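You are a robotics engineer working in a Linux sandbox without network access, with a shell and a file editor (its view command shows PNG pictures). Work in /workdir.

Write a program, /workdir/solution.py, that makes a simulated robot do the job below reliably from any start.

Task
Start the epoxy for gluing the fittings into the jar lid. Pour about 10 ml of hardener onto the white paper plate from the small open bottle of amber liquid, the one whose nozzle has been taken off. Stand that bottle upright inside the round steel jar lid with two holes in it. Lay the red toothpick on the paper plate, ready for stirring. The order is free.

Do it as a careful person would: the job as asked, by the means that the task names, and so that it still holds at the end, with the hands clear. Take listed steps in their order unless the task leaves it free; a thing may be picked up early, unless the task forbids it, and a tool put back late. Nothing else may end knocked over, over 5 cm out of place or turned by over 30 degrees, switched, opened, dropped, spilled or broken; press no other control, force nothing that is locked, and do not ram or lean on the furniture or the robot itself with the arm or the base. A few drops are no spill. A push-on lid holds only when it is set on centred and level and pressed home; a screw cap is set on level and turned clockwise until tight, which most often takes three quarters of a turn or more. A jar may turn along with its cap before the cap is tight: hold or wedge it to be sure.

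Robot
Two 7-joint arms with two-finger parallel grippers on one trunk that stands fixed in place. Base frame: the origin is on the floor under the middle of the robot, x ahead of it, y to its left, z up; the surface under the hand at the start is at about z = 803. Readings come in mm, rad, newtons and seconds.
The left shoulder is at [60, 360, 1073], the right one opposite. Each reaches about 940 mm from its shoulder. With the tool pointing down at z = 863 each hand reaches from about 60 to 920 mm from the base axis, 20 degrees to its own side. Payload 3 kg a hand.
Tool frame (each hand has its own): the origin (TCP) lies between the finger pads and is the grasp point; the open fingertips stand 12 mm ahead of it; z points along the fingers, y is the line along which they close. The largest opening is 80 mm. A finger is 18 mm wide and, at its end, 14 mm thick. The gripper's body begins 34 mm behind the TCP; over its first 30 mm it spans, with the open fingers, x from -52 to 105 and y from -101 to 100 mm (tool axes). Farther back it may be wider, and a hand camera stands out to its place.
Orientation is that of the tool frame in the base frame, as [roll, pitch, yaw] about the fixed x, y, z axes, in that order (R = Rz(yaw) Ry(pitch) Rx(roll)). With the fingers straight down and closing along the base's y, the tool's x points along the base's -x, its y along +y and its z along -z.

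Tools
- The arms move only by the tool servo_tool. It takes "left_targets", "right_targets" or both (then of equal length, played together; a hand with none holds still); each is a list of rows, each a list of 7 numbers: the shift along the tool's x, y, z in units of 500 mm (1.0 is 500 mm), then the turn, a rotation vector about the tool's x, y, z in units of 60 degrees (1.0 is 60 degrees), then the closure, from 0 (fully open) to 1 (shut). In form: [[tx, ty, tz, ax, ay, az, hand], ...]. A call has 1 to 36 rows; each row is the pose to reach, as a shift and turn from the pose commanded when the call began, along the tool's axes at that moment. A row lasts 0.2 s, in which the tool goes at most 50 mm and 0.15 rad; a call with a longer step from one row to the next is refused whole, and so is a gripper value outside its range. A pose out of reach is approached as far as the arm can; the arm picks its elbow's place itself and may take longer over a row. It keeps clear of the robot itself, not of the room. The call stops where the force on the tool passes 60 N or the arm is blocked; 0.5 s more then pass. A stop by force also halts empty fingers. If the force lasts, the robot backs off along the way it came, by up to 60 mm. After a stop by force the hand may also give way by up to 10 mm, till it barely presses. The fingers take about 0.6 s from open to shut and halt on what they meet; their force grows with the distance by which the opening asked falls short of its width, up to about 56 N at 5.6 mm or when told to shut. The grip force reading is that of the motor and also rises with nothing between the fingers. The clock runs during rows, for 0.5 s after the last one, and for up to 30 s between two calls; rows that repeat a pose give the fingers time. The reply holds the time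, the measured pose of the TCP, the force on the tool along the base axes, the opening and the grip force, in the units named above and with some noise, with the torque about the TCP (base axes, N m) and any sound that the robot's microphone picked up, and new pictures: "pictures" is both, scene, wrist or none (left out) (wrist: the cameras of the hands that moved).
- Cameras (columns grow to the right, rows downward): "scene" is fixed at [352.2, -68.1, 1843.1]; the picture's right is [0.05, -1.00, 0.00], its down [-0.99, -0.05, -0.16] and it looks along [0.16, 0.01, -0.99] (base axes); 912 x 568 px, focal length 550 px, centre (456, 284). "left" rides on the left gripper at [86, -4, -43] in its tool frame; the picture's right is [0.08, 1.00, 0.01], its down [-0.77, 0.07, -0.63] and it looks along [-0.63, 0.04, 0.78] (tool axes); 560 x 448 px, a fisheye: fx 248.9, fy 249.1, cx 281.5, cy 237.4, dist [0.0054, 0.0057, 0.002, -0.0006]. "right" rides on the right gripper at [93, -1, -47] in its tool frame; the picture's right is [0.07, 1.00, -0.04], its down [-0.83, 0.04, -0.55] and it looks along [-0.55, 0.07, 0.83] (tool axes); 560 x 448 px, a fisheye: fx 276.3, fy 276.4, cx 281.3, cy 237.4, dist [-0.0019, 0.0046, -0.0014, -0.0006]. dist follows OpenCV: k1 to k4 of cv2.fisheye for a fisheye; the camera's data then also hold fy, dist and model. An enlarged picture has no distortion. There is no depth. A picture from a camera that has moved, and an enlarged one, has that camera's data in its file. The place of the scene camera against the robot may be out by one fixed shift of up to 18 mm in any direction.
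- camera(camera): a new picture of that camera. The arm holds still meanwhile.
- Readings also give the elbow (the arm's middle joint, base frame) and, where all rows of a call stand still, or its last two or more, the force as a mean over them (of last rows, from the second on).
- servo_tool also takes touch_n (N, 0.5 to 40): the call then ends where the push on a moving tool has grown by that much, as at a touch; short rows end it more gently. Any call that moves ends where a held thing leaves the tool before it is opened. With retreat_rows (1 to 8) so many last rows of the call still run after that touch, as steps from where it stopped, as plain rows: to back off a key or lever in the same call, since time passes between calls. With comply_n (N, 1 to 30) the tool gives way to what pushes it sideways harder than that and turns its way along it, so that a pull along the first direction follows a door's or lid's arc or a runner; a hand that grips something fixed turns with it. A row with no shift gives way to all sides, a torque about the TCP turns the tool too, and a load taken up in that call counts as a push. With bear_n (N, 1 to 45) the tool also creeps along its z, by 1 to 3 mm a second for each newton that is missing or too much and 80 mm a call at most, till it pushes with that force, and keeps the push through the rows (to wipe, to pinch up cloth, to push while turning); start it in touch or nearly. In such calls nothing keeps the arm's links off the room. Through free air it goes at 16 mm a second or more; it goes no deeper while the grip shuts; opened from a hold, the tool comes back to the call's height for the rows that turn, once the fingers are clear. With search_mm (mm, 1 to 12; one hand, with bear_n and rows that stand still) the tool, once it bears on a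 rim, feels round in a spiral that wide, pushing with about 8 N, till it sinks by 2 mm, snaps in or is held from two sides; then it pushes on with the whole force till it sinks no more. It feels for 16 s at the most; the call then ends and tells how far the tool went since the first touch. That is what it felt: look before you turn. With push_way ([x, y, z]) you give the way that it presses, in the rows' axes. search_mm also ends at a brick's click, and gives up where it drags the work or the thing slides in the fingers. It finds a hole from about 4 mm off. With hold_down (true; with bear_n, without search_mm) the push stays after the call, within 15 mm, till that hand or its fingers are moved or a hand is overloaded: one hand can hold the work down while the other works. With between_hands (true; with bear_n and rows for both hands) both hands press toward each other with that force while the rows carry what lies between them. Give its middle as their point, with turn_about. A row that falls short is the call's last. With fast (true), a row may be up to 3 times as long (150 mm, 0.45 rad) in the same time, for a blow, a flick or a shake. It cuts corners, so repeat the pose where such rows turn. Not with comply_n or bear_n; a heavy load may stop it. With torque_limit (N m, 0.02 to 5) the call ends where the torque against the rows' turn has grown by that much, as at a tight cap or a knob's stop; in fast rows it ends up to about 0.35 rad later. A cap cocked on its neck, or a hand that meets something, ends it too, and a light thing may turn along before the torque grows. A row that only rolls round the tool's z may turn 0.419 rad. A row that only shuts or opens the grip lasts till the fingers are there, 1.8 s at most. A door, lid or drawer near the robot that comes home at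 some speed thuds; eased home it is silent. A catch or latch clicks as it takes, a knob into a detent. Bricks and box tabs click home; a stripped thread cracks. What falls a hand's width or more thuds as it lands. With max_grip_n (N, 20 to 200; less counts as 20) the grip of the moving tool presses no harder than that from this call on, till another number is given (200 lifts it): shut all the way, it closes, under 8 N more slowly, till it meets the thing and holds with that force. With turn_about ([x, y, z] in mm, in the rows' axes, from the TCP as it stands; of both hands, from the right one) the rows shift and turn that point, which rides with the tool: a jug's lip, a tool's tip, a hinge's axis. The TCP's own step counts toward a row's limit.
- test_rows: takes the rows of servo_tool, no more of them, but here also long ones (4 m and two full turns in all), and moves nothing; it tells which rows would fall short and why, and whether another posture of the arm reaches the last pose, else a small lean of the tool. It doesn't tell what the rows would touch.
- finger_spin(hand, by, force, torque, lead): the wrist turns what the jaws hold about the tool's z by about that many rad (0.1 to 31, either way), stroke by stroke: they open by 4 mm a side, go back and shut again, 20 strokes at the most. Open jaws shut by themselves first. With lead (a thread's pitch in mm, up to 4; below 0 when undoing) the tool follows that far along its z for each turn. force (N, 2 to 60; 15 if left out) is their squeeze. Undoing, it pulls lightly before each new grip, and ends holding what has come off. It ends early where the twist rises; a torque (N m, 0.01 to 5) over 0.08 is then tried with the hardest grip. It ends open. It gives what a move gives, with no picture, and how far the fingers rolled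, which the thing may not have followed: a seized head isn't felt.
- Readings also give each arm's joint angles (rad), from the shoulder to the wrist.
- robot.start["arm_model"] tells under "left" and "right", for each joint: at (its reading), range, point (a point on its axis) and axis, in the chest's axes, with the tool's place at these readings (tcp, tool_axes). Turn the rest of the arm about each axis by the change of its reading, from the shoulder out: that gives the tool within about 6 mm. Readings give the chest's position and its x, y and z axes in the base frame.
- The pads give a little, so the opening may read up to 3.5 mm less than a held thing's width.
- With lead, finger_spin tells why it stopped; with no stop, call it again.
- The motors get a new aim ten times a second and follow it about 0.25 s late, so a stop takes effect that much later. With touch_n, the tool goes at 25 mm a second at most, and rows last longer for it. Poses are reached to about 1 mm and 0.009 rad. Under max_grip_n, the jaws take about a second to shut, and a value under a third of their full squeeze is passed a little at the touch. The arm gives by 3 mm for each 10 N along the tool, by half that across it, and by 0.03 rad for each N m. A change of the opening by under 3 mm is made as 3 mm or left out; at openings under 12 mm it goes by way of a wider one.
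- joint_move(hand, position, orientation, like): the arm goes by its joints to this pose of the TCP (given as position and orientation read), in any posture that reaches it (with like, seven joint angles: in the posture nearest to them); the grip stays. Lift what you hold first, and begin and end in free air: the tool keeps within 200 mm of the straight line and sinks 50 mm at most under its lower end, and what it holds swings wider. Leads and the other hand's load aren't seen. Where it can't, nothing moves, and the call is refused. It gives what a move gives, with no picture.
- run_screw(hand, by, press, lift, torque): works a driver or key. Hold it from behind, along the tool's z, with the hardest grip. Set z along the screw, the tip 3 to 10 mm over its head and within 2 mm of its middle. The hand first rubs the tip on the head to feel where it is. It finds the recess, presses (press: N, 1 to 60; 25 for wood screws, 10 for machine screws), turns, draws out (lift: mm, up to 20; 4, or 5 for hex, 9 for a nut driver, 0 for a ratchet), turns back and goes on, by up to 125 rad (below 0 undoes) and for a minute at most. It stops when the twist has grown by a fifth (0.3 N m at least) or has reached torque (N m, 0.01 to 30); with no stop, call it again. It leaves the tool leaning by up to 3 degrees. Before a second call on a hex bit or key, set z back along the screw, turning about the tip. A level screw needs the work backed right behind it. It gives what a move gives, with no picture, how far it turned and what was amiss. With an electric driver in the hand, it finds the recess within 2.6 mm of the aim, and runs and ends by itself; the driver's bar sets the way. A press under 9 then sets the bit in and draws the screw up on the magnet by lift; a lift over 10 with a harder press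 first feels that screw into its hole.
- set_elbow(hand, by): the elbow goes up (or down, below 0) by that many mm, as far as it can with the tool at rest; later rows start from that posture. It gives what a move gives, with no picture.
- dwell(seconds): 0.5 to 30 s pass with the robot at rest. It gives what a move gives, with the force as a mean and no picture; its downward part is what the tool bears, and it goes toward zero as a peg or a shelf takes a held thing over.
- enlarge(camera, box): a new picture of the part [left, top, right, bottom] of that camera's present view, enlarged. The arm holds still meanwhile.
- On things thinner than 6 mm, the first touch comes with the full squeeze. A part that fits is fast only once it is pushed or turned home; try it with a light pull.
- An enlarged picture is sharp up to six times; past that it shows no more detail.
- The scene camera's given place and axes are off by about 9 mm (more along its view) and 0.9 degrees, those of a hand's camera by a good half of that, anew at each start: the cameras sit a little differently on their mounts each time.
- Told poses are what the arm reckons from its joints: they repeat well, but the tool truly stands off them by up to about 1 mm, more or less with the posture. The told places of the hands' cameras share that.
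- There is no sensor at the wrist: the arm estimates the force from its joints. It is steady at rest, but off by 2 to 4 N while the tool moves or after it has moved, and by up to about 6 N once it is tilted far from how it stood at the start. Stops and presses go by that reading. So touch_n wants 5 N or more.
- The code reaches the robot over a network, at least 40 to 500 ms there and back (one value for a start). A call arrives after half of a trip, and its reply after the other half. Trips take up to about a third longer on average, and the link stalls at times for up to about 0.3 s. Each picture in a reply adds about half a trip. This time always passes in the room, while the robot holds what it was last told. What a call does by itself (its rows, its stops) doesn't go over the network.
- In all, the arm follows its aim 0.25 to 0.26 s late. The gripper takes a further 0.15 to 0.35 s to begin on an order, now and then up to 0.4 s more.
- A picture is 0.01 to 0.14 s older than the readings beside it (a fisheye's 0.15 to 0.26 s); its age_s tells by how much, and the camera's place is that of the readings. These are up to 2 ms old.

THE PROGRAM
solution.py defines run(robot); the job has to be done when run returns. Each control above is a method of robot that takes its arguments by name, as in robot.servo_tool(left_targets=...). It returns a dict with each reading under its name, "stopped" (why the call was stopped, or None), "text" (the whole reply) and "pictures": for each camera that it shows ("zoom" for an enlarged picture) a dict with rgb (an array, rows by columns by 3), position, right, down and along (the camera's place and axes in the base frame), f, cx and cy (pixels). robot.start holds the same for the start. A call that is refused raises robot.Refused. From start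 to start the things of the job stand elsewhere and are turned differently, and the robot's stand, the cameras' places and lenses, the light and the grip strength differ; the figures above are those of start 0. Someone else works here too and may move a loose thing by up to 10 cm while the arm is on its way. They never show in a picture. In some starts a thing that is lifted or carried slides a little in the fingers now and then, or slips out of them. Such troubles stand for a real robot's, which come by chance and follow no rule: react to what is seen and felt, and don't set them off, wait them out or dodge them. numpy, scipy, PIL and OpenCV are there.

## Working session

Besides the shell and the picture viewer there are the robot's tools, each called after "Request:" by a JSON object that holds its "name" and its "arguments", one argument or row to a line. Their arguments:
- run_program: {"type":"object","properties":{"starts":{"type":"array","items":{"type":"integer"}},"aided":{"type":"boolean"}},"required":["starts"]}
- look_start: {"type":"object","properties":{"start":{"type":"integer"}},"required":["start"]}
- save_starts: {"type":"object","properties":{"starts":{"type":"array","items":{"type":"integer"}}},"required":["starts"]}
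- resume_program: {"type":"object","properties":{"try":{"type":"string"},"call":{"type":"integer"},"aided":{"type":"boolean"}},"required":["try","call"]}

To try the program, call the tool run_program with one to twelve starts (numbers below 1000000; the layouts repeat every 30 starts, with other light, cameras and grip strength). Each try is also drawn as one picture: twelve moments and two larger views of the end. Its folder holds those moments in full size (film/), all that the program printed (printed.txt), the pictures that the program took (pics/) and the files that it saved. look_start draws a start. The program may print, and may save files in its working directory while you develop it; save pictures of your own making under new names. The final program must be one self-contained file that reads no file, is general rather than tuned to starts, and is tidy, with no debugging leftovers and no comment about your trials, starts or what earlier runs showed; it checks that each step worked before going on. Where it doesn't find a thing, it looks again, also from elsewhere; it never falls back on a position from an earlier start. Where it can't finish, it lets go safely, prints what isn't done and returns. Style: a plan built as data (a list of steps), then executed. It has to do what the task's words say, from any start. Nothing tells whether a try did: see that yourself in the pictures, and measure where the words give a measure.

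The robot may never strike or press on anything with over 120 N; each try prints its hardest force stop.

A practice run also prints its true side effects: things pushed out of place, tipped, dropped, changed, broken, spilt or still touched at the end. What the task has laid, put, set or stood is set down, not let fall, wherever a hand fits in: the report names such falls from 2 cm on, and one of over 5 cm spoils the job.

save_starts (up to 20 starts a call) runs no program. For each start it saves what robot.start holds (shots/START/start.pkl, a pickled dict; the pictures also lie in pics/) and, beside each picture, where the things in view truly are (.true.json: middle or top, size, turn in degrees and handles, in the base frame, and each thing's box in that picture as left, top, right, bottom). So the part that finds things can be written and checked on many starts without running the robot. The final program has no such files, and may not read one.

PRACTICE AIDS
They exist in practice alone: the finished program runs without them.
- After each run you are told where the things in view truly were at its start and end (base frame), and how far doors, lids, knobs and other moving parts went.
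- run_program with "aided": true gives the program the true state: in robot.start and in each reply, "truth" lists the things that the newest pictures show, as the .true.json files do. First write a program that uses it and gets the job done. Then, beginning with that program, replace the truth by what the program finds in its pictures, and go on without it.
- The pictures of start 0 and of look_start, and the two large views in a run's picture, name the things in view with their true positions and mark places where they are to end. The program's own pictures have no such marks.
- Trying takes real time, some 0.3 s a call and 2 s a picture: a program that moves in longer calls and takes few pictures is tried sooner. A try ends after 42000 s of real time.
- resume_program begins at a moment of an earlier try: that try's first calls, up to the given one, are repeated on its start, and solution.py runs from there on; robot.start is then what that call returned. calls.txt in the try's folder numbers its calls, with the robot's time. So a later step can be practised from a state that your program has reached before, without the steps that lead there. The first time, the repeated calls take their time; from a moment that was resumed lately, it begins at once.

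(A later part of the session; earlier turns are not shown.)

```bash
cd /workdir && cat src/e_job.py | head -420
```

```text
# ---------------------------------------------------------------- postures

SURVEY = [
    {"left": Pose(np.array([560.0, 260, 1090]), -100, 52), "right": Pose(np.array([540.0, -360, 1090]), 100, 52)},
    {"left": Pose(np.array([640.0, 130, 1060]), -165, 55), "right": Pose(np.array([660.0, -200, 1060]), 165, 55)},
    {"left": Pose(np.array([520.0, 440, 1050]), -80, 25), "right": Pose(np.array([520.0, -500, 1050]), 80, 25)},
]
SURVEY_SHIFTS = [(0, 0, 0), (-50, 110, -30), (30, -110, -30)]
ASIDE = {hand: Pose(np.array([480.0, 560 * side, 1100]), -90 * side, 55) for hand, side in SIDE.items()}


def from_shoulder(hand, place):
    return np.asarray(place)[..., :2] - (60, 360 * SIDE[hand])


def stretch(hand, place):
    return length(from_shoulder(hand, place))


def inward(hand, place, turn):
    """The heading that is turned from the line from the shoulder to a place toward the other arm's side."""
    return bearing(from_shoulder(hand, place)) - SIDE[hand] * turn


def drawn_in(hand, pose, reach=RAISED_REACH):
    """The pose, brought toward the shoulder if it is out of this reach."""
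    arm = from_shoulder(hand, pose.position)
    return pose.moved(at_height(arm * min(reach / length(arm) - 1, 0), 0.0))


def side_heading(hand, place):
    """The heading that keeps the wrist well inside its limits when the hand holds the bottle upright at a place."""
    return inward(hand, place, np.interp(stretch(hand, place), (350, 500, 875), (125, 100, 27)))


def bottle_pose(hand, place, floor):
    """The grip on the upright bottle."""
    return Pose(at_height(place, floor + GRIP_HEIGHT), side_heading(hand, place), GRIP_PITCH)


def pinch_pose(hand, toothpick, floor):
    """Fingers straight down, their tips on the floor at either side of the toothpick."""
    turn = (SIDE[hand] * (bearing(from_shoulder(hand, toothpick)) - toothpick[2]) - 85) % 180 + 85
    return Pose(at_height(toothpick[:2], floor + FINGERTIP), inward(hand, toothpick, turn), 90)


class Pouring(NamedTuple):
    """Over which spot a hand holds the bottle's lip, and with which heading it pours."""
    hand: str
    spot: np.ndarray
    bench: float
    heading: float

    def pose(self, tilt, bob=0):
        """The grip on the bottle that leans forward by `tilt`, clear of the plate; an odd `bob` lifts it a little."""
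        upright = bottle_pose(self.hand, self.spot, 0)
        lip = at_height(MOUTH_RADIUS * direction(upright.heading), BOTTLE_HEIGHT - GRIP_HEIGHT) @ upright.axes
        pose = Pose(at_height(self.spot, self.bench + LIP_HEIGHT + BOTTLE_HEIGHT * max(direction(tilt)[0], 0)),
                    np.interp(tilt, (0, DRY_TILT), (upright.heading, self.heading)), upright.pitch + tilt)
        return pose.moved(-pose.axes @ lip).shifted(up=2.0 * (bob % 2))

    def sweep(self, first, last):
        return [self.pose(tilt) for tilt in np.linspace(first, last, int(abs(last - first) / 7) + 2)[1:]]


def trend(record):
    """The present value, its rate of change and the time between readings, from (time, value) pairs."""
    times, values = np.transpose(record)
    if len(record) < 2:
        return values[0], 0.0, 1.0
    rate, now = np.polyfit(times - times[-1], values, 1)
    return now, rate, np.diff(times).mean()


# ---------------------------------------------------------------- the job

POUR, STAND, LAY = "pour the hardener on the plate", "stand the bottle in the lid", "lay the toothpick on the plate"
FINDERS = {"plate": find_plate, "lid": find_lid, "bottle": find_bottle, "toothpick": find_toothpick}


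class Job:
    """What is known of the bench, and the steps that work on it."""

    def __init__(self, robot):
        self.arms = Arms(robot)
        self.grid = Grid(WORK_MIDDLE, WORK_HALF, 3.0)
        self.bench = self.room = None
        self.places = dict.fromkeys(FINDERS)
        self.poured_ml = 0.0
        self.shifts = deque(SURVEY_SHIFTS)

    # -------- looking

    def find_again(self, name, views):
        """Look for a thing as far round its last place as someone may have moved it."""
        place = self.places[name]
        return None if place is None else FINDERS[name](views, Grid(place, 115, 2.0), self.bench)

    def look_round(self):
        views = []
        for poses in SURVEY:
            routes = {hand: [poses[hand].moved(self.shifts[0])] * 3 for hand in HANDS}
            views += self.arms.views(self.arms.move_all(routes, pictures="wrist"))
        return views + self.arms.views(self.arms.robot.camera(camera="scene"))

    def survey(self):
        """Look over the bench, calibrate the cameras on it and find the things, from other places if one is missing."""
        missing = list(FINDERS)
        for _ in SURVEY_SHIFTS:
            views = self.look_round()
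            if self.bench is None:
                self.bench, self.arms.camera_errors = calibrate(views) or (None, {})
            if self.bench is not None:
                self.room = free_room(views, self.grid, self.bench)
                for name in missing:
                    place = self.find_again(name, views)
                    self.places[name] = FINDERS[name](views, self.grid, self.bench) if place is None else place
            missing = [name for name in missing if self.places[name] is None]
            if not missing:
                return
            self.shifts.rotate()
        print("Not found:", ", ".join(missing))

    def follow(self, hand, name, route_to):
        """Look at a thing from close by until it is seen where the hand went to look. Gives its place and the view."""
        for _ in range(4):
            expected = self.places[name]
            route = route_to(expected)
            for poses in (route, [drawn_in(hand, route[-1].shifted(up=70, back=40))]):
                views = self.arms.look_from(hand, *poses)
                found = self.find_again(name, views)
                if found is None or length(found[:2] - expected[:2]) > 6: log('moved', name, None if found is None else found[:2] - expected[:2])  #DEV
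                if found is not None:
                    break
            else:
                break
            self.places[name] = found
            if length(found[:2] - expected[:2]) < 10:
                return found, views[0]
        self.places[name] = None
        self.shifts.rotate()
        raise Failed(f"the {name} is not where it was")

    def distance(self, name, place):
        """How far a thing is from a place; endless if either isn't known."""
        return np.inf if place is None or self.places[name] is None else length(place[..., :2] - self.places[name][:2])

    def undone(self):
        parts = {POUR: self.poured_ml >= ENOUGH_ML,
                 STAND: self.distance("bottle", self.places["lid"]) < LID_RADIUS - BOTTLE_RADIUS,
                 LAY: self.distance("toothpick", self.places["plate"]) < PLATE_RADIUS - 8}
        return [part for part, done in parts.items() if not done]

    # -------- ways

    def raised(self, hand, pose):
        return drawn_in(hand, pose.at_level(max(self.bench + TRAVEL_HEIGHT, pose.position[2])))

    def over(self, hand, goal):
        """A way to a pose that passes over everything on the bench."""
        return [self.raised(hand, self.arms.pose(hand)), self.raised(hand, goal), goal]

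    def carry(self, hand, goal):
        """A straight way to a pose for the upright bottle, on which the wrist stays at ease."""
        middle = self.arms.pose(hand).toward(goal, 0.5)
        middle = middle.at_level(max(middle.position[2], goal.position[2]))
        return [replace(middle, heading=side_heading(hand, middle.position), pitch=goal.pitch), goal]

    def skimming(self, pose):
        """The pose with the pinched toothpick as low as the things near it allow, so that it can't fall far."""
        height = max(np.interp(self.distance("plate", pose.position) - PLATE_RADIUS, (10, 50), (OVER_PLATE, OVER_CLUTTER)),
                     np.interp(self.distance("bottle", pose.position) - HAND_ROOM, (0, 60), (OVER_BOTTLE, 0)))
        return pose.at_level(self.bench + FINGERTIP + height)

    def skim(self, hand, place):
        """A low, straight way to a place for the pinched toothpick, on which the wrist keeps its turn."""
        start = self.arms.pose(hand)
        swing = bearing(from_shoulder(hand, place)) - bearing(from_shoulder(hand, start.position))
        goal = drawn_in(hand, Pose(at_height(place, start.position[2]), start.heading + swing, 90), DOWN_REACH)
        return [self.skimming(pose) for pose in stepped(start, [goal], 22, 7)]

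    def make_way(self, hand):
        other = HANDS[1 - HANDS.index(hand)]
        self.arms.move(other, ASIDE[other])

    # -------- the bottle

    def take_bottle(self, hand):
        def route_to(place):
            return self.over(hand, bottle_pose(hand, place, self.bench).shifted(up=15, back=105))

        self.make_way(hand)
        self.arms.openings[hand] = OPEN
        place, _ = self.follow(hand, "bottle", route_to)
        grasp = bottle_pose(hand, place, self.bench)
        view, = self.arms.look_from(hand, grasp.shifted(up=8, back=60), grasp, step=15)
        log('mouth', mouth_redness(view, place, self.bench))  #DEV
        if mouth_redness(view, place, self.bench) < 0.1:
            self.arms.move(hand, grasp.shifted(up=15, back=80))
            raise Failed("no amber liquid shows between the fingers")
        if not fits_bottle(self.arms.grip(hand, 0)):
            raise Failed("the bottle is not in the fingers")
        self.arms.holding[hand] = "bottle"
        self.arms.move(hand, grasp.shifted(up=CARRY_HEIGHT), step=6)

    def carry_to(self, hand, name, short):
        """Carry the upright bottle to a little short of a thing, from where the hand's camera sees all of it."""
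        def route_to(place):
            return self.carry(hand, bottle_pose(hand, place, self.bench + CARRY_HEIGHT).shifted(back=short))

        place, _ = self.follow(hand, name, route_to)
        if not fits_bottle(self.arms.width(hand)):
            raise Failed("the bottle has slid too far in the fingers")
        return place

    def stand_bottle(self, hand, place):
        pose = bottle_pose(hand, place, self.bench)
        sag = 0 if fits_bottle(self.arms.width(hand)) else BOTTLE_HEIGHT - GRIP_HEIGHT
        if length((self.arms.pose(hand).position - pose.position)[:2]) > 10:
            above = pose.shifted(up=CARRY_HEIGHT + sag)
            upright = replace(self.arms.pose(hand).at_level(above.position[2]), pitch=GRIP_PITCH)
            self.arms.move(hand, upright, *self.carry(hand, above), step=20)
        level = self.arms.touch_down(hand, pose.position[2])
        log('touch', level - pose.position[2])  #DEV
        if level - pose.position[2] > 0.8 * LID_HEIGHT + sag:
            raise Failed("something is in the way under the bottle")
        self.arms.release(hand)
        self.places["bottle"] = place
        away = self.arms.pose(hand).shifted(up=25, back=70)
        self.arms.move(hand, *stepped(self.arms.pose(hand), [away], 6, 1), self.raised(hand, away))

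    def stand_in_lid(self, hand):
        self.stand_bottle(hand, self.carry_to(hand, "lid", 110))

    # -------- pouring

    def pour(self, hand):
        for _ in range(4):
            pouring = self.plan_pouring(hand, self.carry_to(hand, "plate", 140))
            if self.measure_puddle(hand, pouring.sweep(0, DRY_TILT)) and self.poured_ml < ENOUGH_ML:
                self.trickle(hand, pouring)
                self.measure_puddle(hand, [pouring.pose(DRY_TILT)])
            self.arms.move(hand, *pouring.sweep(DRY_TILT, 20))
            if self.poured_ml >= ENOUGH_ML:
                return
        raise Failed("too little is on the plate")

    def plan_pouring(self, hand, plate):
        """Pour toward the near side of the plate, with a heading at which the arm can lean the bottle all the way."""
        arm = from_shoulder(hand, plate)
        for offset, turn in product((np.clip(length(arm) - 760, 25, 45), 55, 70), (100, 90, 120)):
            spot = plate - offset * arm / length(arm)
            pouring = Pouring(hand, spot, self.bench, inward(hand, spot, turn))
            if self.arms.reaches(hand, *pouring.sweep(0, 100)):
                return pouring
        raise Failed(f"the {hand} hand can't pour on the plate")

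    def measure_puddle(self, hand, poses):
        """Measure the puddle from the last of the poses; false if the plate has left its place."""
        views = self.arms.look_from(hand, *poses)
        plate, _, share = fit_ring(views, whiteness, self.places["plate"], PLATE_RADIUS, self.bench + PLATE_HEIGHT, 12)
        log('ring', plate, _, share)  #DEV
        if share < 0.25 or length(plate - self.places["plate"]) > 12:
            return False
        self.poured_ml = len(wet_places(views[0], plate, self.bench)) * PUDDLE_DEPTH / 1000
        return True

    def trickle(self, hand, pouring):
        """Lean and lightly bob the bottle for a thin, steady stream; right it just before the puddle holds the dose."""
        tilt, change, record, seconds_left = FIRST_TILT, 1.0, [], 0.0
        self.arms.move(hand, *pouring.sweep(DRY_TILT, tilt))
        pose = pouring.pose(tilt)
        while tilt < LAST_TILT and len(record) < 80:
            tilt += change
            last, pose = pose, pouring.pose(tilt, bob=len(record))
            view, = self.arms.nudge(hand, last, pose)
            if not paper_surrounds(view, pouring.spot, self.bench):
                break
            record.append((self.arms.readings["clock"], growing_ml(view, self.places["plate"], self.bench, pouring.heading)))
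            ml, flow, period = trend(record[-4:])
            log("tilt %.1f ml %.2f (%.2f) flow %.2f t %.1f"%(tilt,record[-1][1],ml,flow,record[-1][0]))  #DEV
            seconds = (DOSE_ML - ml) / max(flow, FLOW_ML_PER_SECOND / 2) - AFTERFLOW_SECONDS - period
            if seconds < period:
                seconds_left = seconds
                break
            rate = 1.0 if ml < record[0][1] + 0.2 else np.clip(0.8 * (FLOW_ML_PER_SECOND - flow), -1.0, 0.5)
            change = rate * min(period, 2.0)
        rest = [pouring.pose(tilt, bob=row // 2) for row in range(round(seconds_left / Arms.ROW_SECONDS))]
        self.arms.move(hand, *rest, *pouring.sweep(tilt, DRY_TILT))

    # -------- the toothpick

    def take_toothpick(self, hand):
        def route_to(place):
            return self.over(hand, pinch_pose(hand, place, self.bench).shifted(up=OVER_BOTTLE))

        self.make_way(hand)
        self.arms.openings[hand] = 22
        place, _ = self.follow(hand, "toothpick", route_to)
        if self.distance("bottle", place) < HAND_ROOM - 5:
            raise Failed("the bottle is in the hand's way")
        heading = self.arms.pose(hand).heading
        pinch = replace(pinch_pose(hand, place, self.bench), heading=heading + (place[2] - heading + 90) % 180 - 90)
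        entry = pinch.moved(self.off_the_rims(place[:2]))
        self.arms.move(hand, entry.shifted(up=OVER_CLUTTER), entry.shifted(up=6), pinch.shifted(up=6), step=4, touch_n=9)
        self.arms.touch_down(hand, pinch.position[2])
        self.arms.grip(hand, 0)
        self.arms.holding[hand] = "toothpick"
        self.check_pinch(self.arms.look_from(hand, self.skimming(entry), step=12)[0])

    def off_the_rims(self, place):
        """The shift from a place to where the fingers come down clear of the rims of the plate and the lid."""
        for name, radius in (("plate", PLATE_RADIUS), ("lid", LID_RADIUS)):
            gap = self.distance(name, place) - radius
            if abs(gap) < FINGER_ROOM:
                clear = FINGER_ROOM if name == "plate" or gap > 0 else -FINGER_ROOM
                return at_height((clear - gap) * direction(bearing(place - self.places[name])), 0.0)
        return np.zeros(3)

    def check_pinch(self, view):
        log('held', pinched_redness(view))  #DEV
        if pinched_redness(view) < 0.2:
            self.arms.holding[view.camera] = None
            raise Failed("the toothpick is not in the fingers")

    def lay_toothpick(self, hand, place, floor):
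        way = self.skim(hand, place)
        self.arms.move(hand, *way, way[-1].at_level(floor + FINGERTIP + 20))
        self.arms.touch_down(hand, floor + FINGERTIP)
        self.arms.release(hand, 14)
        self.places["toothpick"] = np.append(way[-1].position[:2], way[-1].heading)
        self.arms.move(hand, way[-1], way[-1].shifted(up=50), self.raised(hand, way[-1]))

    def lay_on_plate(self, hand):
        """Lay the toothpick on the flat of the plate, where the fingers stay out of the puddle."""
        plate, view = self.follow(hand, "plate", lambda place: self.skim(hand, place))
        self.check_pinch(view)
        wet = wet_places(view, plate, self.bench)[::7]
        log('wet', len(wet) * 7)  #DEV
        grid = Grid(plate, 54, 3.0)
        clearance = length(grid.places[..., None, :] - wet).min(-1, initial=FINGER_ROOM)
        spot, _ = grid.peak(clearance - 0.05 * length(grid.places - plate) - 0.05 * length(grid.places)
                            - 10 * np.maximum(length(grid.places - plate) - 54, 0)
                            - 2 * np.maximum(HAND_ROOM - self.distance("bottle", grid.places), 0)
                            - 2 * np.maximum(stretch(hand, grid.places) - DOWN_REACH, 0))
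        self.lay_toothpick(hand, spot, self.bench + PLATE_FLOOR)

    # -------- setting down on the bench

    def set_down(self, hand, cost):
        """Set what the hand holds on the bare piece of bench at which the cost is least."""
        other = "toothpick" if self.arms.holding[hand] == "bottle" else "bottle"
        room = np.minimum(self.room, self.distance(other, self.grid.places) - HAND_ROOM + 30)
        spot, _ = self.grid.peak(20 * np.minimum(room, 60) - cost)
        if self.arms.holding[hand] == "bottle":
            self.stand_bottle(hand, spot)
        else:
            self.lay_toothpick(hand, spot, self.bench)

    def pass_on(self, hand):
        """Leave what the hand holds where the other one reaches it."""
        self.set_down(hand, np.maximum(*(stretch(arm, self.grid.places) for arm in HANDS)))

    def set_aside(self, hand):
        """Leave what the hand holds close by and in easy reach."""
        self.set_down(hand, length(self.grid.places - self.arms.pose(hand).position[:2])
                      + 2 * np.abs(stretch(hand, self.grid.places) - 550))

    def let_go(self):
        """Set down what the hands still hold, and raise them."""
        for hand in HANDS:
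            here = self.arms.pose(hand)
            if self.arms.holding[hand] == "bottle" and self.distance("bottle", here.position) < 10:
                self.stand_bottle(hand, self.places["bottle"])
            elif self.arms.holding[hand]:
                self.set_aside(hand)
            elif self.bench is not None:
                if here.position[2] < self.bench + OVER_CLUTTER:
                    self.arms.move(hand, self.skimming(here))
                self.arms.release(hand)
                self.arms.move(hand, self.raised(hand, here))


# ---------------------------------------------------------------- the plan

class Step(NamedTuple):
    action: Callable
    arguments: tuple = ()


def with_hands(errands):
    """Steps for (action, place, reach) errands with one thing, the first of which takes it.

    The hands are chosen to be in reach, to change seldom and to stretch little.
    """
    def cost(hands):
        over = np.array([stretch(hand, place) - reach for hand, (_, place, reach) in zip(hands, errands)])
        return 100 * over.clip(0).sum() + 500 * sum(a != b for a, b in zip(hands, hands[1:])) + over.max()

    hands, steps = min(product(HANDS, repeat=len(errands)), key=cost), []
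    for (action, _, _), hand, last_hand in zip(errands, hands, hands[:1] + hands):
        if hand != last_hand:
            steps += [Step(Job.pass_on, (last_hand,)), Step(errands[0][0], (hand,))]
        steps.append(Step(action, (hand,)))
    return steps


def make_plan(job):
    """The steps for what is still to do with the things that were found, ending with a look at the result."""
    undone, plan = job.undone(), []
    plate, lid, bottle, toothpick = (job.places[name] for name in ("plate", "lid", "bottle", "toothpick"))
    crowded = LAY in undone and job.distance("lid", toothpick) < HAND_ROOM
    to_move = job.distance("bottle", toothpick) < HAND_ROOM if crowded else STAND in undone
    if (to_move or POUR in undone) and all(place is not None for place in (plate, lid, bottle)):
        pour = [(Job.pour, plate, DOWN_REACH + 25)] if POUR in undone else []
        put = (Job.set_aside, plate if pour else bottle, SIDE_REACH) if crowded else (Job.stand_in_lid, lid, SIDE_REACH)
        plan += with_hands([(Job.take_bottle, bottle, SIDE_REACH), *pour, put])
    if LAY in undone and plate is not None and toothpick is not None:
        plan += with_hands([(Job.take_toothpick, toothpick, DOWN_REACH), (Job.lay_on_plate, plate, DOWN_REACH + 25)])
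    return plan + [Step(Job.survey)]
```

```bash
cd /workdir && sed -n 420,445p src/e_job.py; cat src/a_head.py; cat dev/x_awk.py; cat dev/mk.sh; ls runs | tail -14
```

```text
    return plan + [Step(Job.survey)]


def execute(job, plan):
    """Carry out the steps until one fails."""
    for action, arguments in plan:
        try:
            action(job, *arguments)
        except (Failed, job.arms.robot.Refused) as trouble:
            print(f"{action.__name__} failed: {trouble}")
            return False
    return True


def run(robot):
    job = Job(robot)
    for _ in range(8):
        if not execute(job, make_plan(job)):
            execute(job, [Step(Job.let_go), Step(Job.survey)])
        if not job.undone():
            return
    print("Not done:", "; ".join(job.undone()))
"""Pour 10 ml of hardener on the paper plate, stand the bottle in the jar lid, lay the red toothpick on the plate.

Lengths are in mm and angles in degrees unless a name says otherwise. Places are in the robot's base frame.
"""
from collections import deque
from dataclasses import dataclass, replace
from itertools import combinations, product
from typing import Callable, NamedTuple

import cv2
import numpy as np
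from scipy import ndimage
from scipy.optimize import least_squares
from scipy.spatial.transform import Rotation

HANDS = ("left", "right")
SIDE = {"left": 1, "right": -1}
UP = np.array([0.0, 0.0, 1.0])
ROUGH_BENCH_Z = 800.0
WORK_MIDDLE, WORK_HALF = np.array([600.0, -70.0]), np.array([340.0, 630.0])

PLATE_RADIUS, PLATE_HEIGHT, PLATE_FLOOR = 125.5, 18.5, 1.0
LID_RADIUS, LID_HEIGHT = 76.5, 29.0
HOLE_GAP, HOLE_OFFSET = 44.0, 9.0
BOTTLE_RADIUS, BOTTLE_HEIGHT, MOUTH_RADIUS = 22.5, 116.0, 11.3
LABEL_PALENESS = {5: 0.0, 9: -0.5, 12: -0.3, 15: 0.4, 41: 0.6, 45: -0.8, 52: -1.0, 57: 0.0}  # by height
TOOTHPICK_LENGTH = 66.0

DOSE_ML, ENOUGH_ML = 10.0, 8.0
FLOW_ML_PER_SECOND, AFTERFLOW_SECONDS = 0.8, 1.0
GROWING_DEPTH, PUDDLE_DEPTH = 4.0, 3.55
DRY_TILT, FIRST_TILT, LAST_TILT = 60.0, 76.0, 112.0

OPEN, FINGERTIP, FINGER_ROOM, HAND_ROOM = 80.0, 12.0, 32.0, 140.0
GRIP_HEIGHT, GRIP_PITCH, GRIP_NEWTONS = 73.0, 30.0, 30.0
CARRY_HEIGHT, TRAVEL_HEIGHT, LIP_HEIGHT = 60.0, 210.0, 40.0
OVER_PLATE, OVER_CLUTTER, OVER_BOTTLE = 32.0, 55.0, 82.0
SIDE_REACH, DOWN_REACH, RAISED_REACH = 850.0, 790.0, 730.0


class Failed(Exception):
    """A step could not be done."""


def direction(angle):
    """Level unit vector, or an array of them, at an angle from the base's x."""
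    angle = np.radians(angle)
    return np.stack([np.cos(angle), np.sin(angle)], -1)


def bearing(vector):
    return float(np.degrees(np.arctan2(vector[1], vector[0])))


def length(vectors):
    return np.linalg.norm(vectors, axis=-1)


def at_height(xy, z):
    xy = np.asarray(xy, float)
    return np.concatenate([xy, np.broadcast_to(z, xy.shape[:-1])[..., None]], -1)


def blur(image, sigma):
    return cv2.GaussianBlur(image.astype(np.float32), (0, 0), sigma)


def fits_bottle(opening):
    return abs(opening - 2 * BOTTLE_RADIUS + 2) < 6



# ======== dev: awkward scenarios
_SC={(430,-241):'rimT',(723,162):'nearlid',(366,-551):'rimR',(526,-505):'inlid',(463,-232):'stale0',(733,93):'stale1',(506,-377):'stale2',(374,-428):'lidwall',(433,-128):'late',(534,-327):'stale3'}
_run0=_run
def _drop(job,place,angle,floor=0):
    t=job.places['toothpick']; hand=min(HANDS,key=lambda h:max(stretch(h,t),stretch(h,place)))
    job.take_toothpick(hand); job.arms.move(hand,*job.over(hand,pinch_pose(hand,np.append(place,angle),job.bench).shifted(up=85)))
    job.arms.move(hand,job.arms.pose(hand).at_level(job.bench+12+floor)); job.arms.release(hand,8); job.arms.move(hand,job.raised(hand,job.arms.pose(hand)))
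def _run(robot):
    job=Job(robot); job.survey(); P=job.places
    sc=_SC[min(_SC,key=lambda k:length(P['lid']-k))]; print(sc)
    a=bearing(P['toothpick'][:2]-P['plate']); b=bearing(P['toothpick'][:2]-P['lid'])
    if sc=='rimT': _drop(job,P['plate']+134*direction(a),a+90,22)
    if sc=='rimR': _drop(job,P['plate']+134*direction(a),a,24)
    if sc=='nearlid': _drop(job,P['lid']+115*direction(b),b+40,32)
    if sc=='lidwall': _drop(job,P['lid']+88*direction(b),b+90,32)
    if sc=='inlid': _drop(job,P['lid']+50*direction(b),b+90,32)
    if sc=='late': _drop(job,P['plate']+112*direction(a),a+70,24)
    if sc.startswith('stale'):
        k=int(sc[-1]); fo=Job.follow; seen=[]
        job.shifts.rotate(1+k%2); job.survey()
        def follow(job,hand,name,route_to):
            if _STEP[-1] not in seen:
                seen.append(_STEP[-1]); p=job.places[name].copy(); p[:2]+=95*direction(90*k+70*len(seen)); job.places[name]=p
            return fo(job,hand,name,route_to)
        Job.follow=follow
    else: job.survey()
    for _ in range(4):
        if not execute(job, make_plan(job)): execute(job, [Step(Job.let_go), Step(Job.survey)])
        if not job.undone(): return
    print('Not done',job.undone())
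#!/bin/bash
cd /workdir; bash dev/build.sh; cat dev/sol.py dev/tracing.py "$@" > solution.py; python3 -m pyflakes solution.py 2>/dev/null | head; python3 -c "import ast;ast.parse(open('solution.py').read())"
022_start121
022_start122
022_start123
022_start126
023_start0
023_start11
023_start12
023_start19
023_start21
023_start24
023_start25
023_start3
023_start6
023_start9
```

```bash
cd /workdir && cat src/b_view.py src/c_find.py
```

```text
# ---------------------------------------------------------------- pictures

class Grid:
    """A level raster of places: rows run along the base's x, columns along its y."""

    def __init__(self, middle, half, step):
        self.middle, self.half, self.step = np.asarray(middle[:2], float), half, step
        self.corner = self.middle - half
        self.shape = tuple((2 * np.broadcast_to(half, 2) / step).astype(int) + 1)
        self.places = self.place(np.moveaxis(np.indices(self.shape), 0, -1))

    def place(self, index):
        return self.corner + self.step * np.asarray(index, float)

    def read(self, image, places):
        return ndimage.map_coordinates(image, np.moveaxis(places - self.corner, -1, 0) / self.step, order=1)

    def peak(self, score):
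        index = np.unravel_index(np.argmax(score), score.shape)
        return self.place(index), float(score[index])


class View:
    """A picture with its camera's geometry. `error` is that camera's mounting error: a shift and a turn."""

    def __init__(self, camera, picture, error=np.zeros(6), hand=None):
        self.camera, self.picture, self.hand = camera, picture, hand
        self.rgb = np.asarray(picture["rgb"], np.float32)
        self.focal = np.array([picture["f"], picture.get("fy", picture["f"])], float)
        self.centre = np.array([picture["cx"], picture["cy"]], float)
        self.dist = picture["dist"] if picture.get("model") == "fisheye" else None
        self.told_origin = np.array(picture["position"], float)
        self.told_axes = np.column_stack([picture[name] for name in ("right", "down", "along")])
        self.correct(error)

    def correct(self, error):
        self.origin = self.told_origin + self.told_axes @ error[:3]
        self.axes = self.told_axes @ Rotation.from_rotvec(error[3:], degrees=True).as_matrix()

    def project(self, points):
        local = (points - self.origin) @ self.axes
        if self.dist is None:
            scale = 1 / np.maximum(local[..., 2], 1e-3)
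        else:
            radius = length(local[..., :2]) + 1e-9
            angle = np.minimum(np.arctan2(radius, local[..., 2]), 1.5)
            scale = angle * np.polyval([*self.dist[::-1], 1], angle ** 2) / radius
        return self.centre + self.focal * local[..., :2] * scale[..., None]

    def shows(self, points):
        """Which points lie inside the picture and aren't behind the camera's own gripper or the bottle in it."""
        pixels = self.project(points)
        size = np.array(self.rgb.shape[1::-1])
        seen = np.all((pixels >= 1) & (pixels <= size - 2), -1)
        if self.dist is not None:
            seen &= length(pixels - self.centre) < size[0] / 2
        if self.hand is not None:
            tcp, axes, opening = self.hand
            eye, rays = (self.origin - tcp) @ axes, (points - self.origin) @ axes
            for face in (-11, 0, 11, 24):
                hit = eye + rays * ((face - eye[0]) / np.minimum(rays[..., :1], -1e-6))
                across, ahead = np.abs(hit[..., 1]) - opening / 2, hit[..., 2]
                hidden = ahead < -30 if face > 11 else (ahead < 16) & (across > -5) & (across < 26 - 0.5 * ahead)
                if face == 0 and fits_bottle(opening):
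                    hidden |= (ahead < 34) & (across < 5)
                seen &= ~hidden
        return seen

    def sample(self, points, image=None):
        """Colours, or the values of a derived image, at a two-dimensional array of points."""
        pixels = self.project(points).astype(np.float32)
        return cv2.remap(self.rgb if image is None else image, pixels[..., 0], pixels[..., 1],
                         cv2.INTER_LINEAR, borderMode=cv2.BORDER_REPLICATE)

    def from_above(self, grid, z):
        """The picture laid on the level plane at z, and where that is valid."""
        points = at_height(grid.places, z)
        return self.sample(points), self.shows(points)

    def on_plane(self, local_rays, z):
        rays = local_rays @ self.axes.T
        return self.origin[:2] + rays[:, :2] * (z - self.origin[2]) / rays[:, 2:]

    def pixel_size(self, points):
        """About how many mm of the bench one pixel covers at these points."""
        rays = points - self.origin
        return length(rays) ** 1.5 / np.sqrt(np.abs(rays[..., 2]) + 1) / self.focal[0]


def match_grain(views, z, reach):
    """Pairs of rays from two views to the same patch of wood grain."""
    grid, half = Grid(WORK_MIDDLE, WORK_HALF, 2.0), 14
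    span = int(reach / grid.step)
    grains, usable = [], []
    for view in views:
        rgb, seen = view.from_above(grid, z)
        light = np.log(rgb[..., :2].sum(-1) + 30)
        grains.append(np.clip(blur(light, 0.8) - blur(light, 5), -0.15, 0.15))
        wood = (rgb[..., 2] < 0.9 * rgb[..., :2].mean(-1)) & (rgb[..., 0] > 45)
        seen &= wood & (view.pixel_size(at_height(grid.places, z)) < 3.2)
        usable.append(ndimage.uniform_filter(seen.astype(float), 2 * half + 7) > 0.97)
    edge = half + span
    spots = [(i, j) for i in range(edge, grid.shape[0] - edge, half) for j in range(edge, grid.shape[1] - edge, half)]
    matches = []
    for a, b in combinations(range(len(views)), 2):
        pairs = []
        for i, j in spots:
            if not (usable[a][i, j] and usable[b][i, j]):
                continue
            fit = cv2.matchTemplate(grains[b][i - edge:i + edge + 1, j - edge:j + edge + 1],
                                    grains[a][i - half:i + half + 1, j - half:j + half + 1], cv2.TM_CCOEFF_NORMED)
            u, v = np.unravel_index(np.argmax(fit), fit.shape)
            if fit[u, v] > 0.7 and 0 < u < 2 * span and 0 < v < 2 * span:
                fine = [(line[0] - line[2]) / (2 * (line[0] - 2 * line[1] + line[2]) - 1e-9)
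                        for line in (fit[u - 1:u + 2, v], fit[u, v - 1:v + 2])]
                pairs.append([(i, j), (i + u - span + fine[0], j + v - span + fine[1])])
        if pairs:
            points = at_height(grid.place(pairs), z)
            matches.append([(views[k], (points[:, n] - views[k].origin) @ views[k].axes) for n, k in enumerate((a, b))])
    return matches


def calibrate(views):
    """The bench's height and each camera's mounting error that make the views agree, or None if they don't."""
    cameras = sorted({view.camera for view in views})
    spread = np.concatenate([[15, 15, 20, 1, 1, 1] if name == "scene" else [4, 4, 8, 0.5, 0.5, 0.5] for name in cameras])

    def apply(guess):
        errors = dict(zip(cameras, guess[1:].reshape(-1, 6)))
        for view in views:
            view.correct(errors[view.camera])
        return errors

    def misfit(guess, matches):
        apply(guess)
        gaps = [a.on_plane(rays_a, guess[0]) - b.on_plane(rays_b, guess[0]) for (a, rays_a), (b, rays_b) in matches]
        return np.concatenate([np.concatenate(gaps).ravel(), 0.5 * guess[1:] / spread])

    guess = np.concatenate([[ROUGH_BENCH_Z], np.zeros(len(spread))])
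    apply(guess)
    for reach, loss in ((40, "soft_l1"), (8, "cauchy")):
        matches = match_grain(views, guess[0], reach)
        if sum(len(rays) for (_, rays), _ in matches) < 100:
            return None
        fit = least_squares(misfit, guess, args=(matches,), loss=loss, x_scale=np.concatenate([[5], spread]))
        guess, errors = fit.x, apply(fit.x)
    return (float(guess[0]), errors) if np.median(np.abs(fit.fun)) < 1.0 else None


# ---------------------------------------------------------------- finding things

def greyness(rgb):
    """Near 1 on white, grey and steel, about half that on wood and amber."""
    return np.minimum((rgb[..., 2] + 12) / (rgb[..., :2].mean(-1) + 12), 1.05)


def redness(rgb):
    return np.log((rgb[..., 0] + 12) / (rgb[..., 1] + 12))


def whiteness(rgb):
    """Higher on white paper than on wood or on anything darker."""
    return greyness(rgb) + 0.25 * np.log(rgb.mean(-1) + 30)


def pooled(scores, weights, doubt=0.3):
    """The weighted mean over views, lowered where little is seen."""
    weights = np.array(weights, float)
    return (np.array(scores) * weights).sum(0) / (weights.sum(0) + doubt)


def fit_ring(views, shade, middle, radius, z, reach):
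    """Middle and radius of the level ring inside which `shade` is higher, and the share of it that is seen."""
    spokes = direction(np.arange(0, 360, 3))
    offsets = np.arange(-reach - 4, reach + 4, 0.5)
    edges, spoke_of = [], []
    for view in views:
        points = at_height(middle + spokes[:, None] * (radius + offsets)[:, None], z)
        fall = -ndimage.gaussian_filter1d(shade(view.sample(points)), 2.5, axis=1, order=1)[:, 8:-8]
        good = np.flatnonzero(view.shows(points).all(1) & (fall.max(1) > 0.012))
        edges.append(points[good, fall[good].argmax(1) + 8, :2])
        spoke_of.append(good)
    edges, spoke_of = np.concatenate(edges), np.concatenate(spoke_of)
    if len(edges) < 20:
        return middle, radius, 0.0
    fit = least_squares(lambda ring: np.append(length(edges - ring[:2]) - ring[2], 0.5 * (ring[2] - radius)),
                        [*middle, radius], loss="cauchy", f_scale=1.5)
    return fit.x[:2], fit.x[2], len(set(spoke_of[np.abs(fit.fun[:-1]) < 2])) / len(spokes)


def find_rings(views, shade, grid, radius, z):
    """Middles of the round things whose rim has about this radius and height, the clearest first."""
    wide = Grid(grid.middle, grid.half + radius + 12, 3.0)
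    offsets = Grid((0, 0), 3 * round(radius * 0.37), 3.0).places
    ring = np.exp(-0.5 * ((length(offsets) - radius) / 2.5) ** 2)
    inward = -offsets / (length(offsets)[..., None] + 1e-6) * ring[..., None]
    scores, weights = [], []
    for view in views:
        rgb, seen = view.from_above(wide, z)
        seen = ndimage.binary_erosion(seen, iterations=2)
        slope = np.stack(np.gradient(blur(shade(rgb), 1.3)), -1)
        slope *= (seen / (length(slope) + 0.02))[..., None]
        share = cv2.filter2D(seen.astype(np.float32), -1, ring / ring.sum(), borderType=cv2.BORDER_CONSTANT)
        votes = sum(cv2.filter2D(slope[..., k], -1, inward[..., k], borderType=cv2.BORDER_CONSTANT) for k in (0, 1))
        scores.append(votes / ring.sum() / (share + 0.01))
        weights.append(share)
    score = pooled(scores, weights)
    score[np.any(np.abs(wide.places - grid.middle) > grid.half, -1)] = 0
    found = []
    for _ in range(4):
        rough, strength = wide.peak(score)
        score[length(wide.places - rough) < radius / 2] = 0
        middle, size, _ = fit_ring(views, shade, rough, radius, z, 10)
        middle, size, share = fit_ring(views, shade, middle, size, z, 4)
        if DBG: print('  ring',radius,rough,round(strength,2),middle,round(size,1),round(share,2))
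        if strength > 0.2 and share > 0.3 and abs(size / radius - 1) < 0.08:
            found.append(middle)
    return found


def find_plate(views, grid, bench):
    for middle in find_rings(views, whiteness, grid, PLATE_RADIUS, bench + PLATE_HEIGHT):
        return middle
    return None


def find_holes(views, middle, bench):
    """The two places near this one where the wood shows through steel, if they are as far apart as the lid's holes."""
    grid = Grid(middle, 65, 1.0)
    dips, weights = [], []
    for view in views:
        rgb, seen = view.from_above(grid, bench + 1)
        dips.append(cv2.morphologyEx(blur(greyness(rgb), 2), cv2.MORPH_BLACKHAT, np.ones((21, 21))))
        weights.append(seen / view.pixel_size(at_height(middle, bench)) ** 2)
    dip, radius = blur(pooled(dips, weights, doubt=0.02), 1.5), length(grid.places - middle)
    hole, first = grid.peak(dip * (radius < 30))
    other, second = grid.peak(dip * (radius < 52) * (np.abs(length(grid.places - hole) - HOLE_GAP) < 4))
    if DBG: print('  holes',round(first,2),round(second,2))
    return (hole, other) if min(first, second) > 0.09 else ()


def find_lid(views, grid, bench):
    """Middle of the steel lid, which is known by its holes or by the bottle that stands over them."""
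    def rim_share(middle):
        return fit_ring(views, greyness, middle, LID_RADIUS, bench + LID_HEIGHT, 3)[2]

    for rough in find_rings(views, greyness, grid, LID_RADIUS, bench + LID_HEIGHT):
        if find_bottle(views, Grid(rough, 30, 2.0), bench) is not None:
            return rough
        holes = find_holes(views, rough, bench)
        if holes:
            if DBG: print('  shares',[round(rim_share(a + (b - a) * HOLE_OFFSET / HOLE_GAP),2) for a, b in (holes, holes[::-1])])
            return max((a + (b - a) * HOLE_OFFSET / HOLE_GAP for a, b in (holes, holes[::-1])), key=rim_share)
    return None


def round_bottle(view, middles, floor, angles, radius, height):
    """Points round upright bottles at these middles; angle 0 faces the camera."""
    toward = view.origin[:2] - middles
    facing = np.degrees(np.arctan2(toward[..., 1], toward[..., 0]))
    return [at_height(middles + radius * direction(facing + angle), floor + height) for angle in angles]


def side_view_weight(view, points):
    """How well a view shows the upright sides of things at these points."""
    rays = view.origin - points
    slant = np.clip(length(rays[..., :2]) / length(rays) / 0.35 - 0.5, 0, 1)
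    return view.shows(points) * slant * (view.pixel_size(points) < 3.5)


def bottle_signs(view, grid, floor):
    """Signs of the hardener at each place: dull liquid over a brown band, not a red one, over a pale label."""
    grey, red = greyness(view.rgb), redness(view.rgb)

    def values(image, height):
        return np.array([view.sample(points, image)
                         for points in round_bottle(view, grid.places, floor, (-55, -20, 20, 55), BOTTLE_RADIUS, height)])

    band, browner = values(grey, 49), values(red, 49) - values(red, 37)
    signs = [values(grey, height) - band for height in (20, 37, 60)] + [1.5 * browner, 0.5 - browner]
    return np.clip(signs, -0.3, 0.2).mean(1) / 0.2


def band_sharpness(view, grid, floor):
    """How well the two edges of the brown band fit a bottle at each place."""
    brown = redness(view.rgb) - greyness(view.rgb)
    total = np.zeros(grid.shape)
    for height, sign in ((56.5, -1), (52.5, 1), (45, 1), (41, -1)):
        for points in round_bottle(view, grid.places, floor, range(-80, 81, 10), BOTTLE_RADIUS, height):
            total += sign * view.sample(points, brown)
    return total


def label_match(view, middle, floor):
    """How well greyness, light and lack of red each follow the label's stripes up a bottle at this place."""
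    heights = np.arange(6.0, 64)
    pattern = np.interp(heights, list(LABEL_PALENESS), list(LABEL_PALENESS.values()))
    pattern = (pattern - pattern.mean()) / pattern.std()
    middles = np.tile(middle, (len(heights), 1))
    rgb = view.sample(np.array(round_bottle(view, middles, floor, range(-70, 71, 10), BOTTLE_RADIUS, heights)))
    strips = np.reshape([greyness(rgb), np.log(rgb.mean(-1) + 15) / 2, -2 * redness(rgb)], (3, 5, 3, -1)).mean(2)
    return ((strips * pattern).mean(-1) / np.hypot(strips.std(-1), 0.02)).mean(1)


def find_bottle(views, grid, bench):
    """Middle of the upright hardener bottle."""
    weights = [side_view_weight(view, at_height(grid.places, bench + 50))[None] for view in views]
    score = pooled([bottle_signs(view, grid, bench) for view in views], weights, 0.1).min(0)
    best, best_strength = None, 0.15
    for _ in range(6):
        rough, signs = grid.peak(score)
        if signs < 0.25:
            break
        score[length(grid.places - rough) < 30] = 0
        near = Grid(rough, 8, 0.5)
        seeing = [view for view in views if view.shows(at_height(rough, bench + 50))]
        middle, _ = near.peak(blur(sum(band_sharpness(view, near, bench) for view in seeing), 2))
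        strength = signs * pooled([label_match(view, middle, bench) for view in views],
                                  [[side_view_weight(view, at_height(middle, bench + 50))] for view in views]).min()
        if DBG: print('  bottle',middle,round(signs,2),round(strength,2))
        if strength > best_strength:
            best, best_strength = middle, strength
    return best


def red_lines(views, grid, z):
    """How much redder each place is than its close surroundings, leaving out the edges of broad red things."""
    lines, weights = [], []
    for view in views:
        rgb, seen = view.from_above(grid, z)
        red = blur(redness(rgb), 0.7)
        ground = cv2.morphologyEx(blur(red, 1), cv2.MORPH_OPEN, np.ones((11, 11)))
        lines.append(red - cv2.dilate(ground, np.ones((13, 13))))
        weights.append(seen / np.maximum(view.pixel_size(at_height(grid.places, z)), 0.5) ** 3)
    return pooled(lines, weights, doubt=0.02)


def find_toothpick(views, grid, floor):
    """Middle and direction of the thin red line of a toothpick's length, as x, y and an angle."""
    grid = Grid(grid.middle, grid.half + 40, 1.0)
    red = red_lines(views, grid, floor + 1)
    along, across = np.meshgrid(np.arange(-55.0, 56), np.arange(-9.0, 10), indexing="ij")
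    labels, _ = ndimage.label(ndimage.binary_dilation(red > 0.06, iterations=2))
    best, best_strength = None, 0.07
    for index, box in enumerate(ndimage.find_objects(labels), 1):
        part = (labels[box] == index) * red[box]
        if not 40 < np.hypot(*part.shape) < 110:
            continue
        body = grid.places[box][part > 0.5 * np.percentile(part[part > 0.06], 90)]
        angle = bearing(np.linalg.svd(body - body.mean(0), full_matrices=False)[2][0])
        ends = np.percentile((body - body.mean(0)) @ direction(angle), (0.5, 99.5))
        middle = body.mean(0) + ends.mean() * direction(angle)
        strip = grid.read(red, middle + along[..., None] * direction(angle) + across[..., None] * direction(angle + 90))
        line = np.percentile(strip[np.abs(along[:, 0]) < 27, 8:11].max(1), 30)
        strength = line - np.percentile(np.abs(strip[(np.abs(across) > 4) | (np.abs(along) > 41)]), 90)
        if DBG and strength>0.02: print('  pick',middle,round(strength,2),np.ptp(ends).round())
        if strength > best_strength and 0.7 < np.ptp(ends) / TOOTHPICK_LENGTH < 1.15:
            best, best_strength = np.append(middle, angle), strength
    return best


def free_room(views, grid, bench):
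    """For each place, how far the bare wood of the bench reaches all round it."""
    woods, weights = [], []
    for view in views:
        rgb, seen = view.from_above(grid, bench)
        grey, red = greyness(rgb), redness(rgb)
        woods.append((np.abs(grey - np.percentile(grey[seen], 25)) < 0.15)
                     & (np.abs(red - np.percentile(red[seen], 70)) < 0.12))
        weights.append(seen)
    return grid.step * ndimage.distance_transform_edt(np.pad(pooled(woods, weights, 0.01) > 0.6, 1))[1:-1, 1:-1]


def mouth_redness(view, middle, floor):
    """How much redder than the bottle's wall the view down its mouth is, where no lamp is mirrored in it."""
    radii = np.array([2, 4, 6, 8, MOUTH_RADIUS + 1])[:, None, None]
    red = redness(view.sample(at_height(middle + radii * direction(np.arange(0, 360, 15)), floor + BOTTLE_HEIGHT)))
    return np.percentile(red[:-1], 85) - np.median(red[-1])


def pinched_redness(view):
    """How clearly a red line sticks out from the shut fingertips toward the camera."""
    tcp, axes, _ = view.hand
    patch = at_height(Grid((18, 0), np.array([6, 7]), 0.5).places, FINGERTIP - 1)
    red = blur(redness(view.sample(tcp + patch @ axes.T)), 1)
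    return np.percentile(red.max(1) - np.median(red, 1), 70)


def wet_places(view, plate, bench):
    """The places on the plate that the largest patch of amber liquid covers, one for each square mm."""
    grid = Grid(plate, 100, 1.0)
    rgb, seen = view.from_above(grid, bench + PLATE_FLOOR + PUDDLE_DEPTH / 2)
    seen &= length(grid.places - plate) < 100
    if not seen.any():
        return np.empty((0, 2))
    grey = blur(greyness(rgb), 0.7)
    paper = np.percentile(grey[seen], 70)
    wet = seen & (grey < 0.8 * paper)
    if wet.any():
        wet = seen & (grey < (paper + np.median(grey[wet])) / 2)
    wet = ndimage.binary_fill_holes(ndimage.binary_closing(wet, iterations=2))
    labels, _ = ndimage.label(ndimage.binary_opening(wet, iterations=2))
    return grid.places[labels == 1 + np.bincount(labels.ravel(), minlength=2)[1:].argmax()]


def growing_ml(view, plate, bench, heading):
    """What the round puddle holds, judged by its width alone because the stream hides a part of it."""
    rows = (wet_places(view, plate, bench) - plate) @ direction(heading)
    width = ndimage.uniform_filter1d(np.histogram(rows, 200, (-100, 100))[0].astype(float), 11).max()
    return np.pi / 4 * width ** 2 * GROWING_DEPTH / 1000


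def paper_surrounds(view, spot, bench):
    points = at_height(spot + 48 * direction(np.arange(0, 360, 5))[None], bench + PLATE_FLOOR)
    grey = greyness(view.sample(points))[view.shows(points)]
    return grey.size > 0 and np.percentile(grey, 25) > 0.85 * np.percentile(grey, 95)


DBG=0
```

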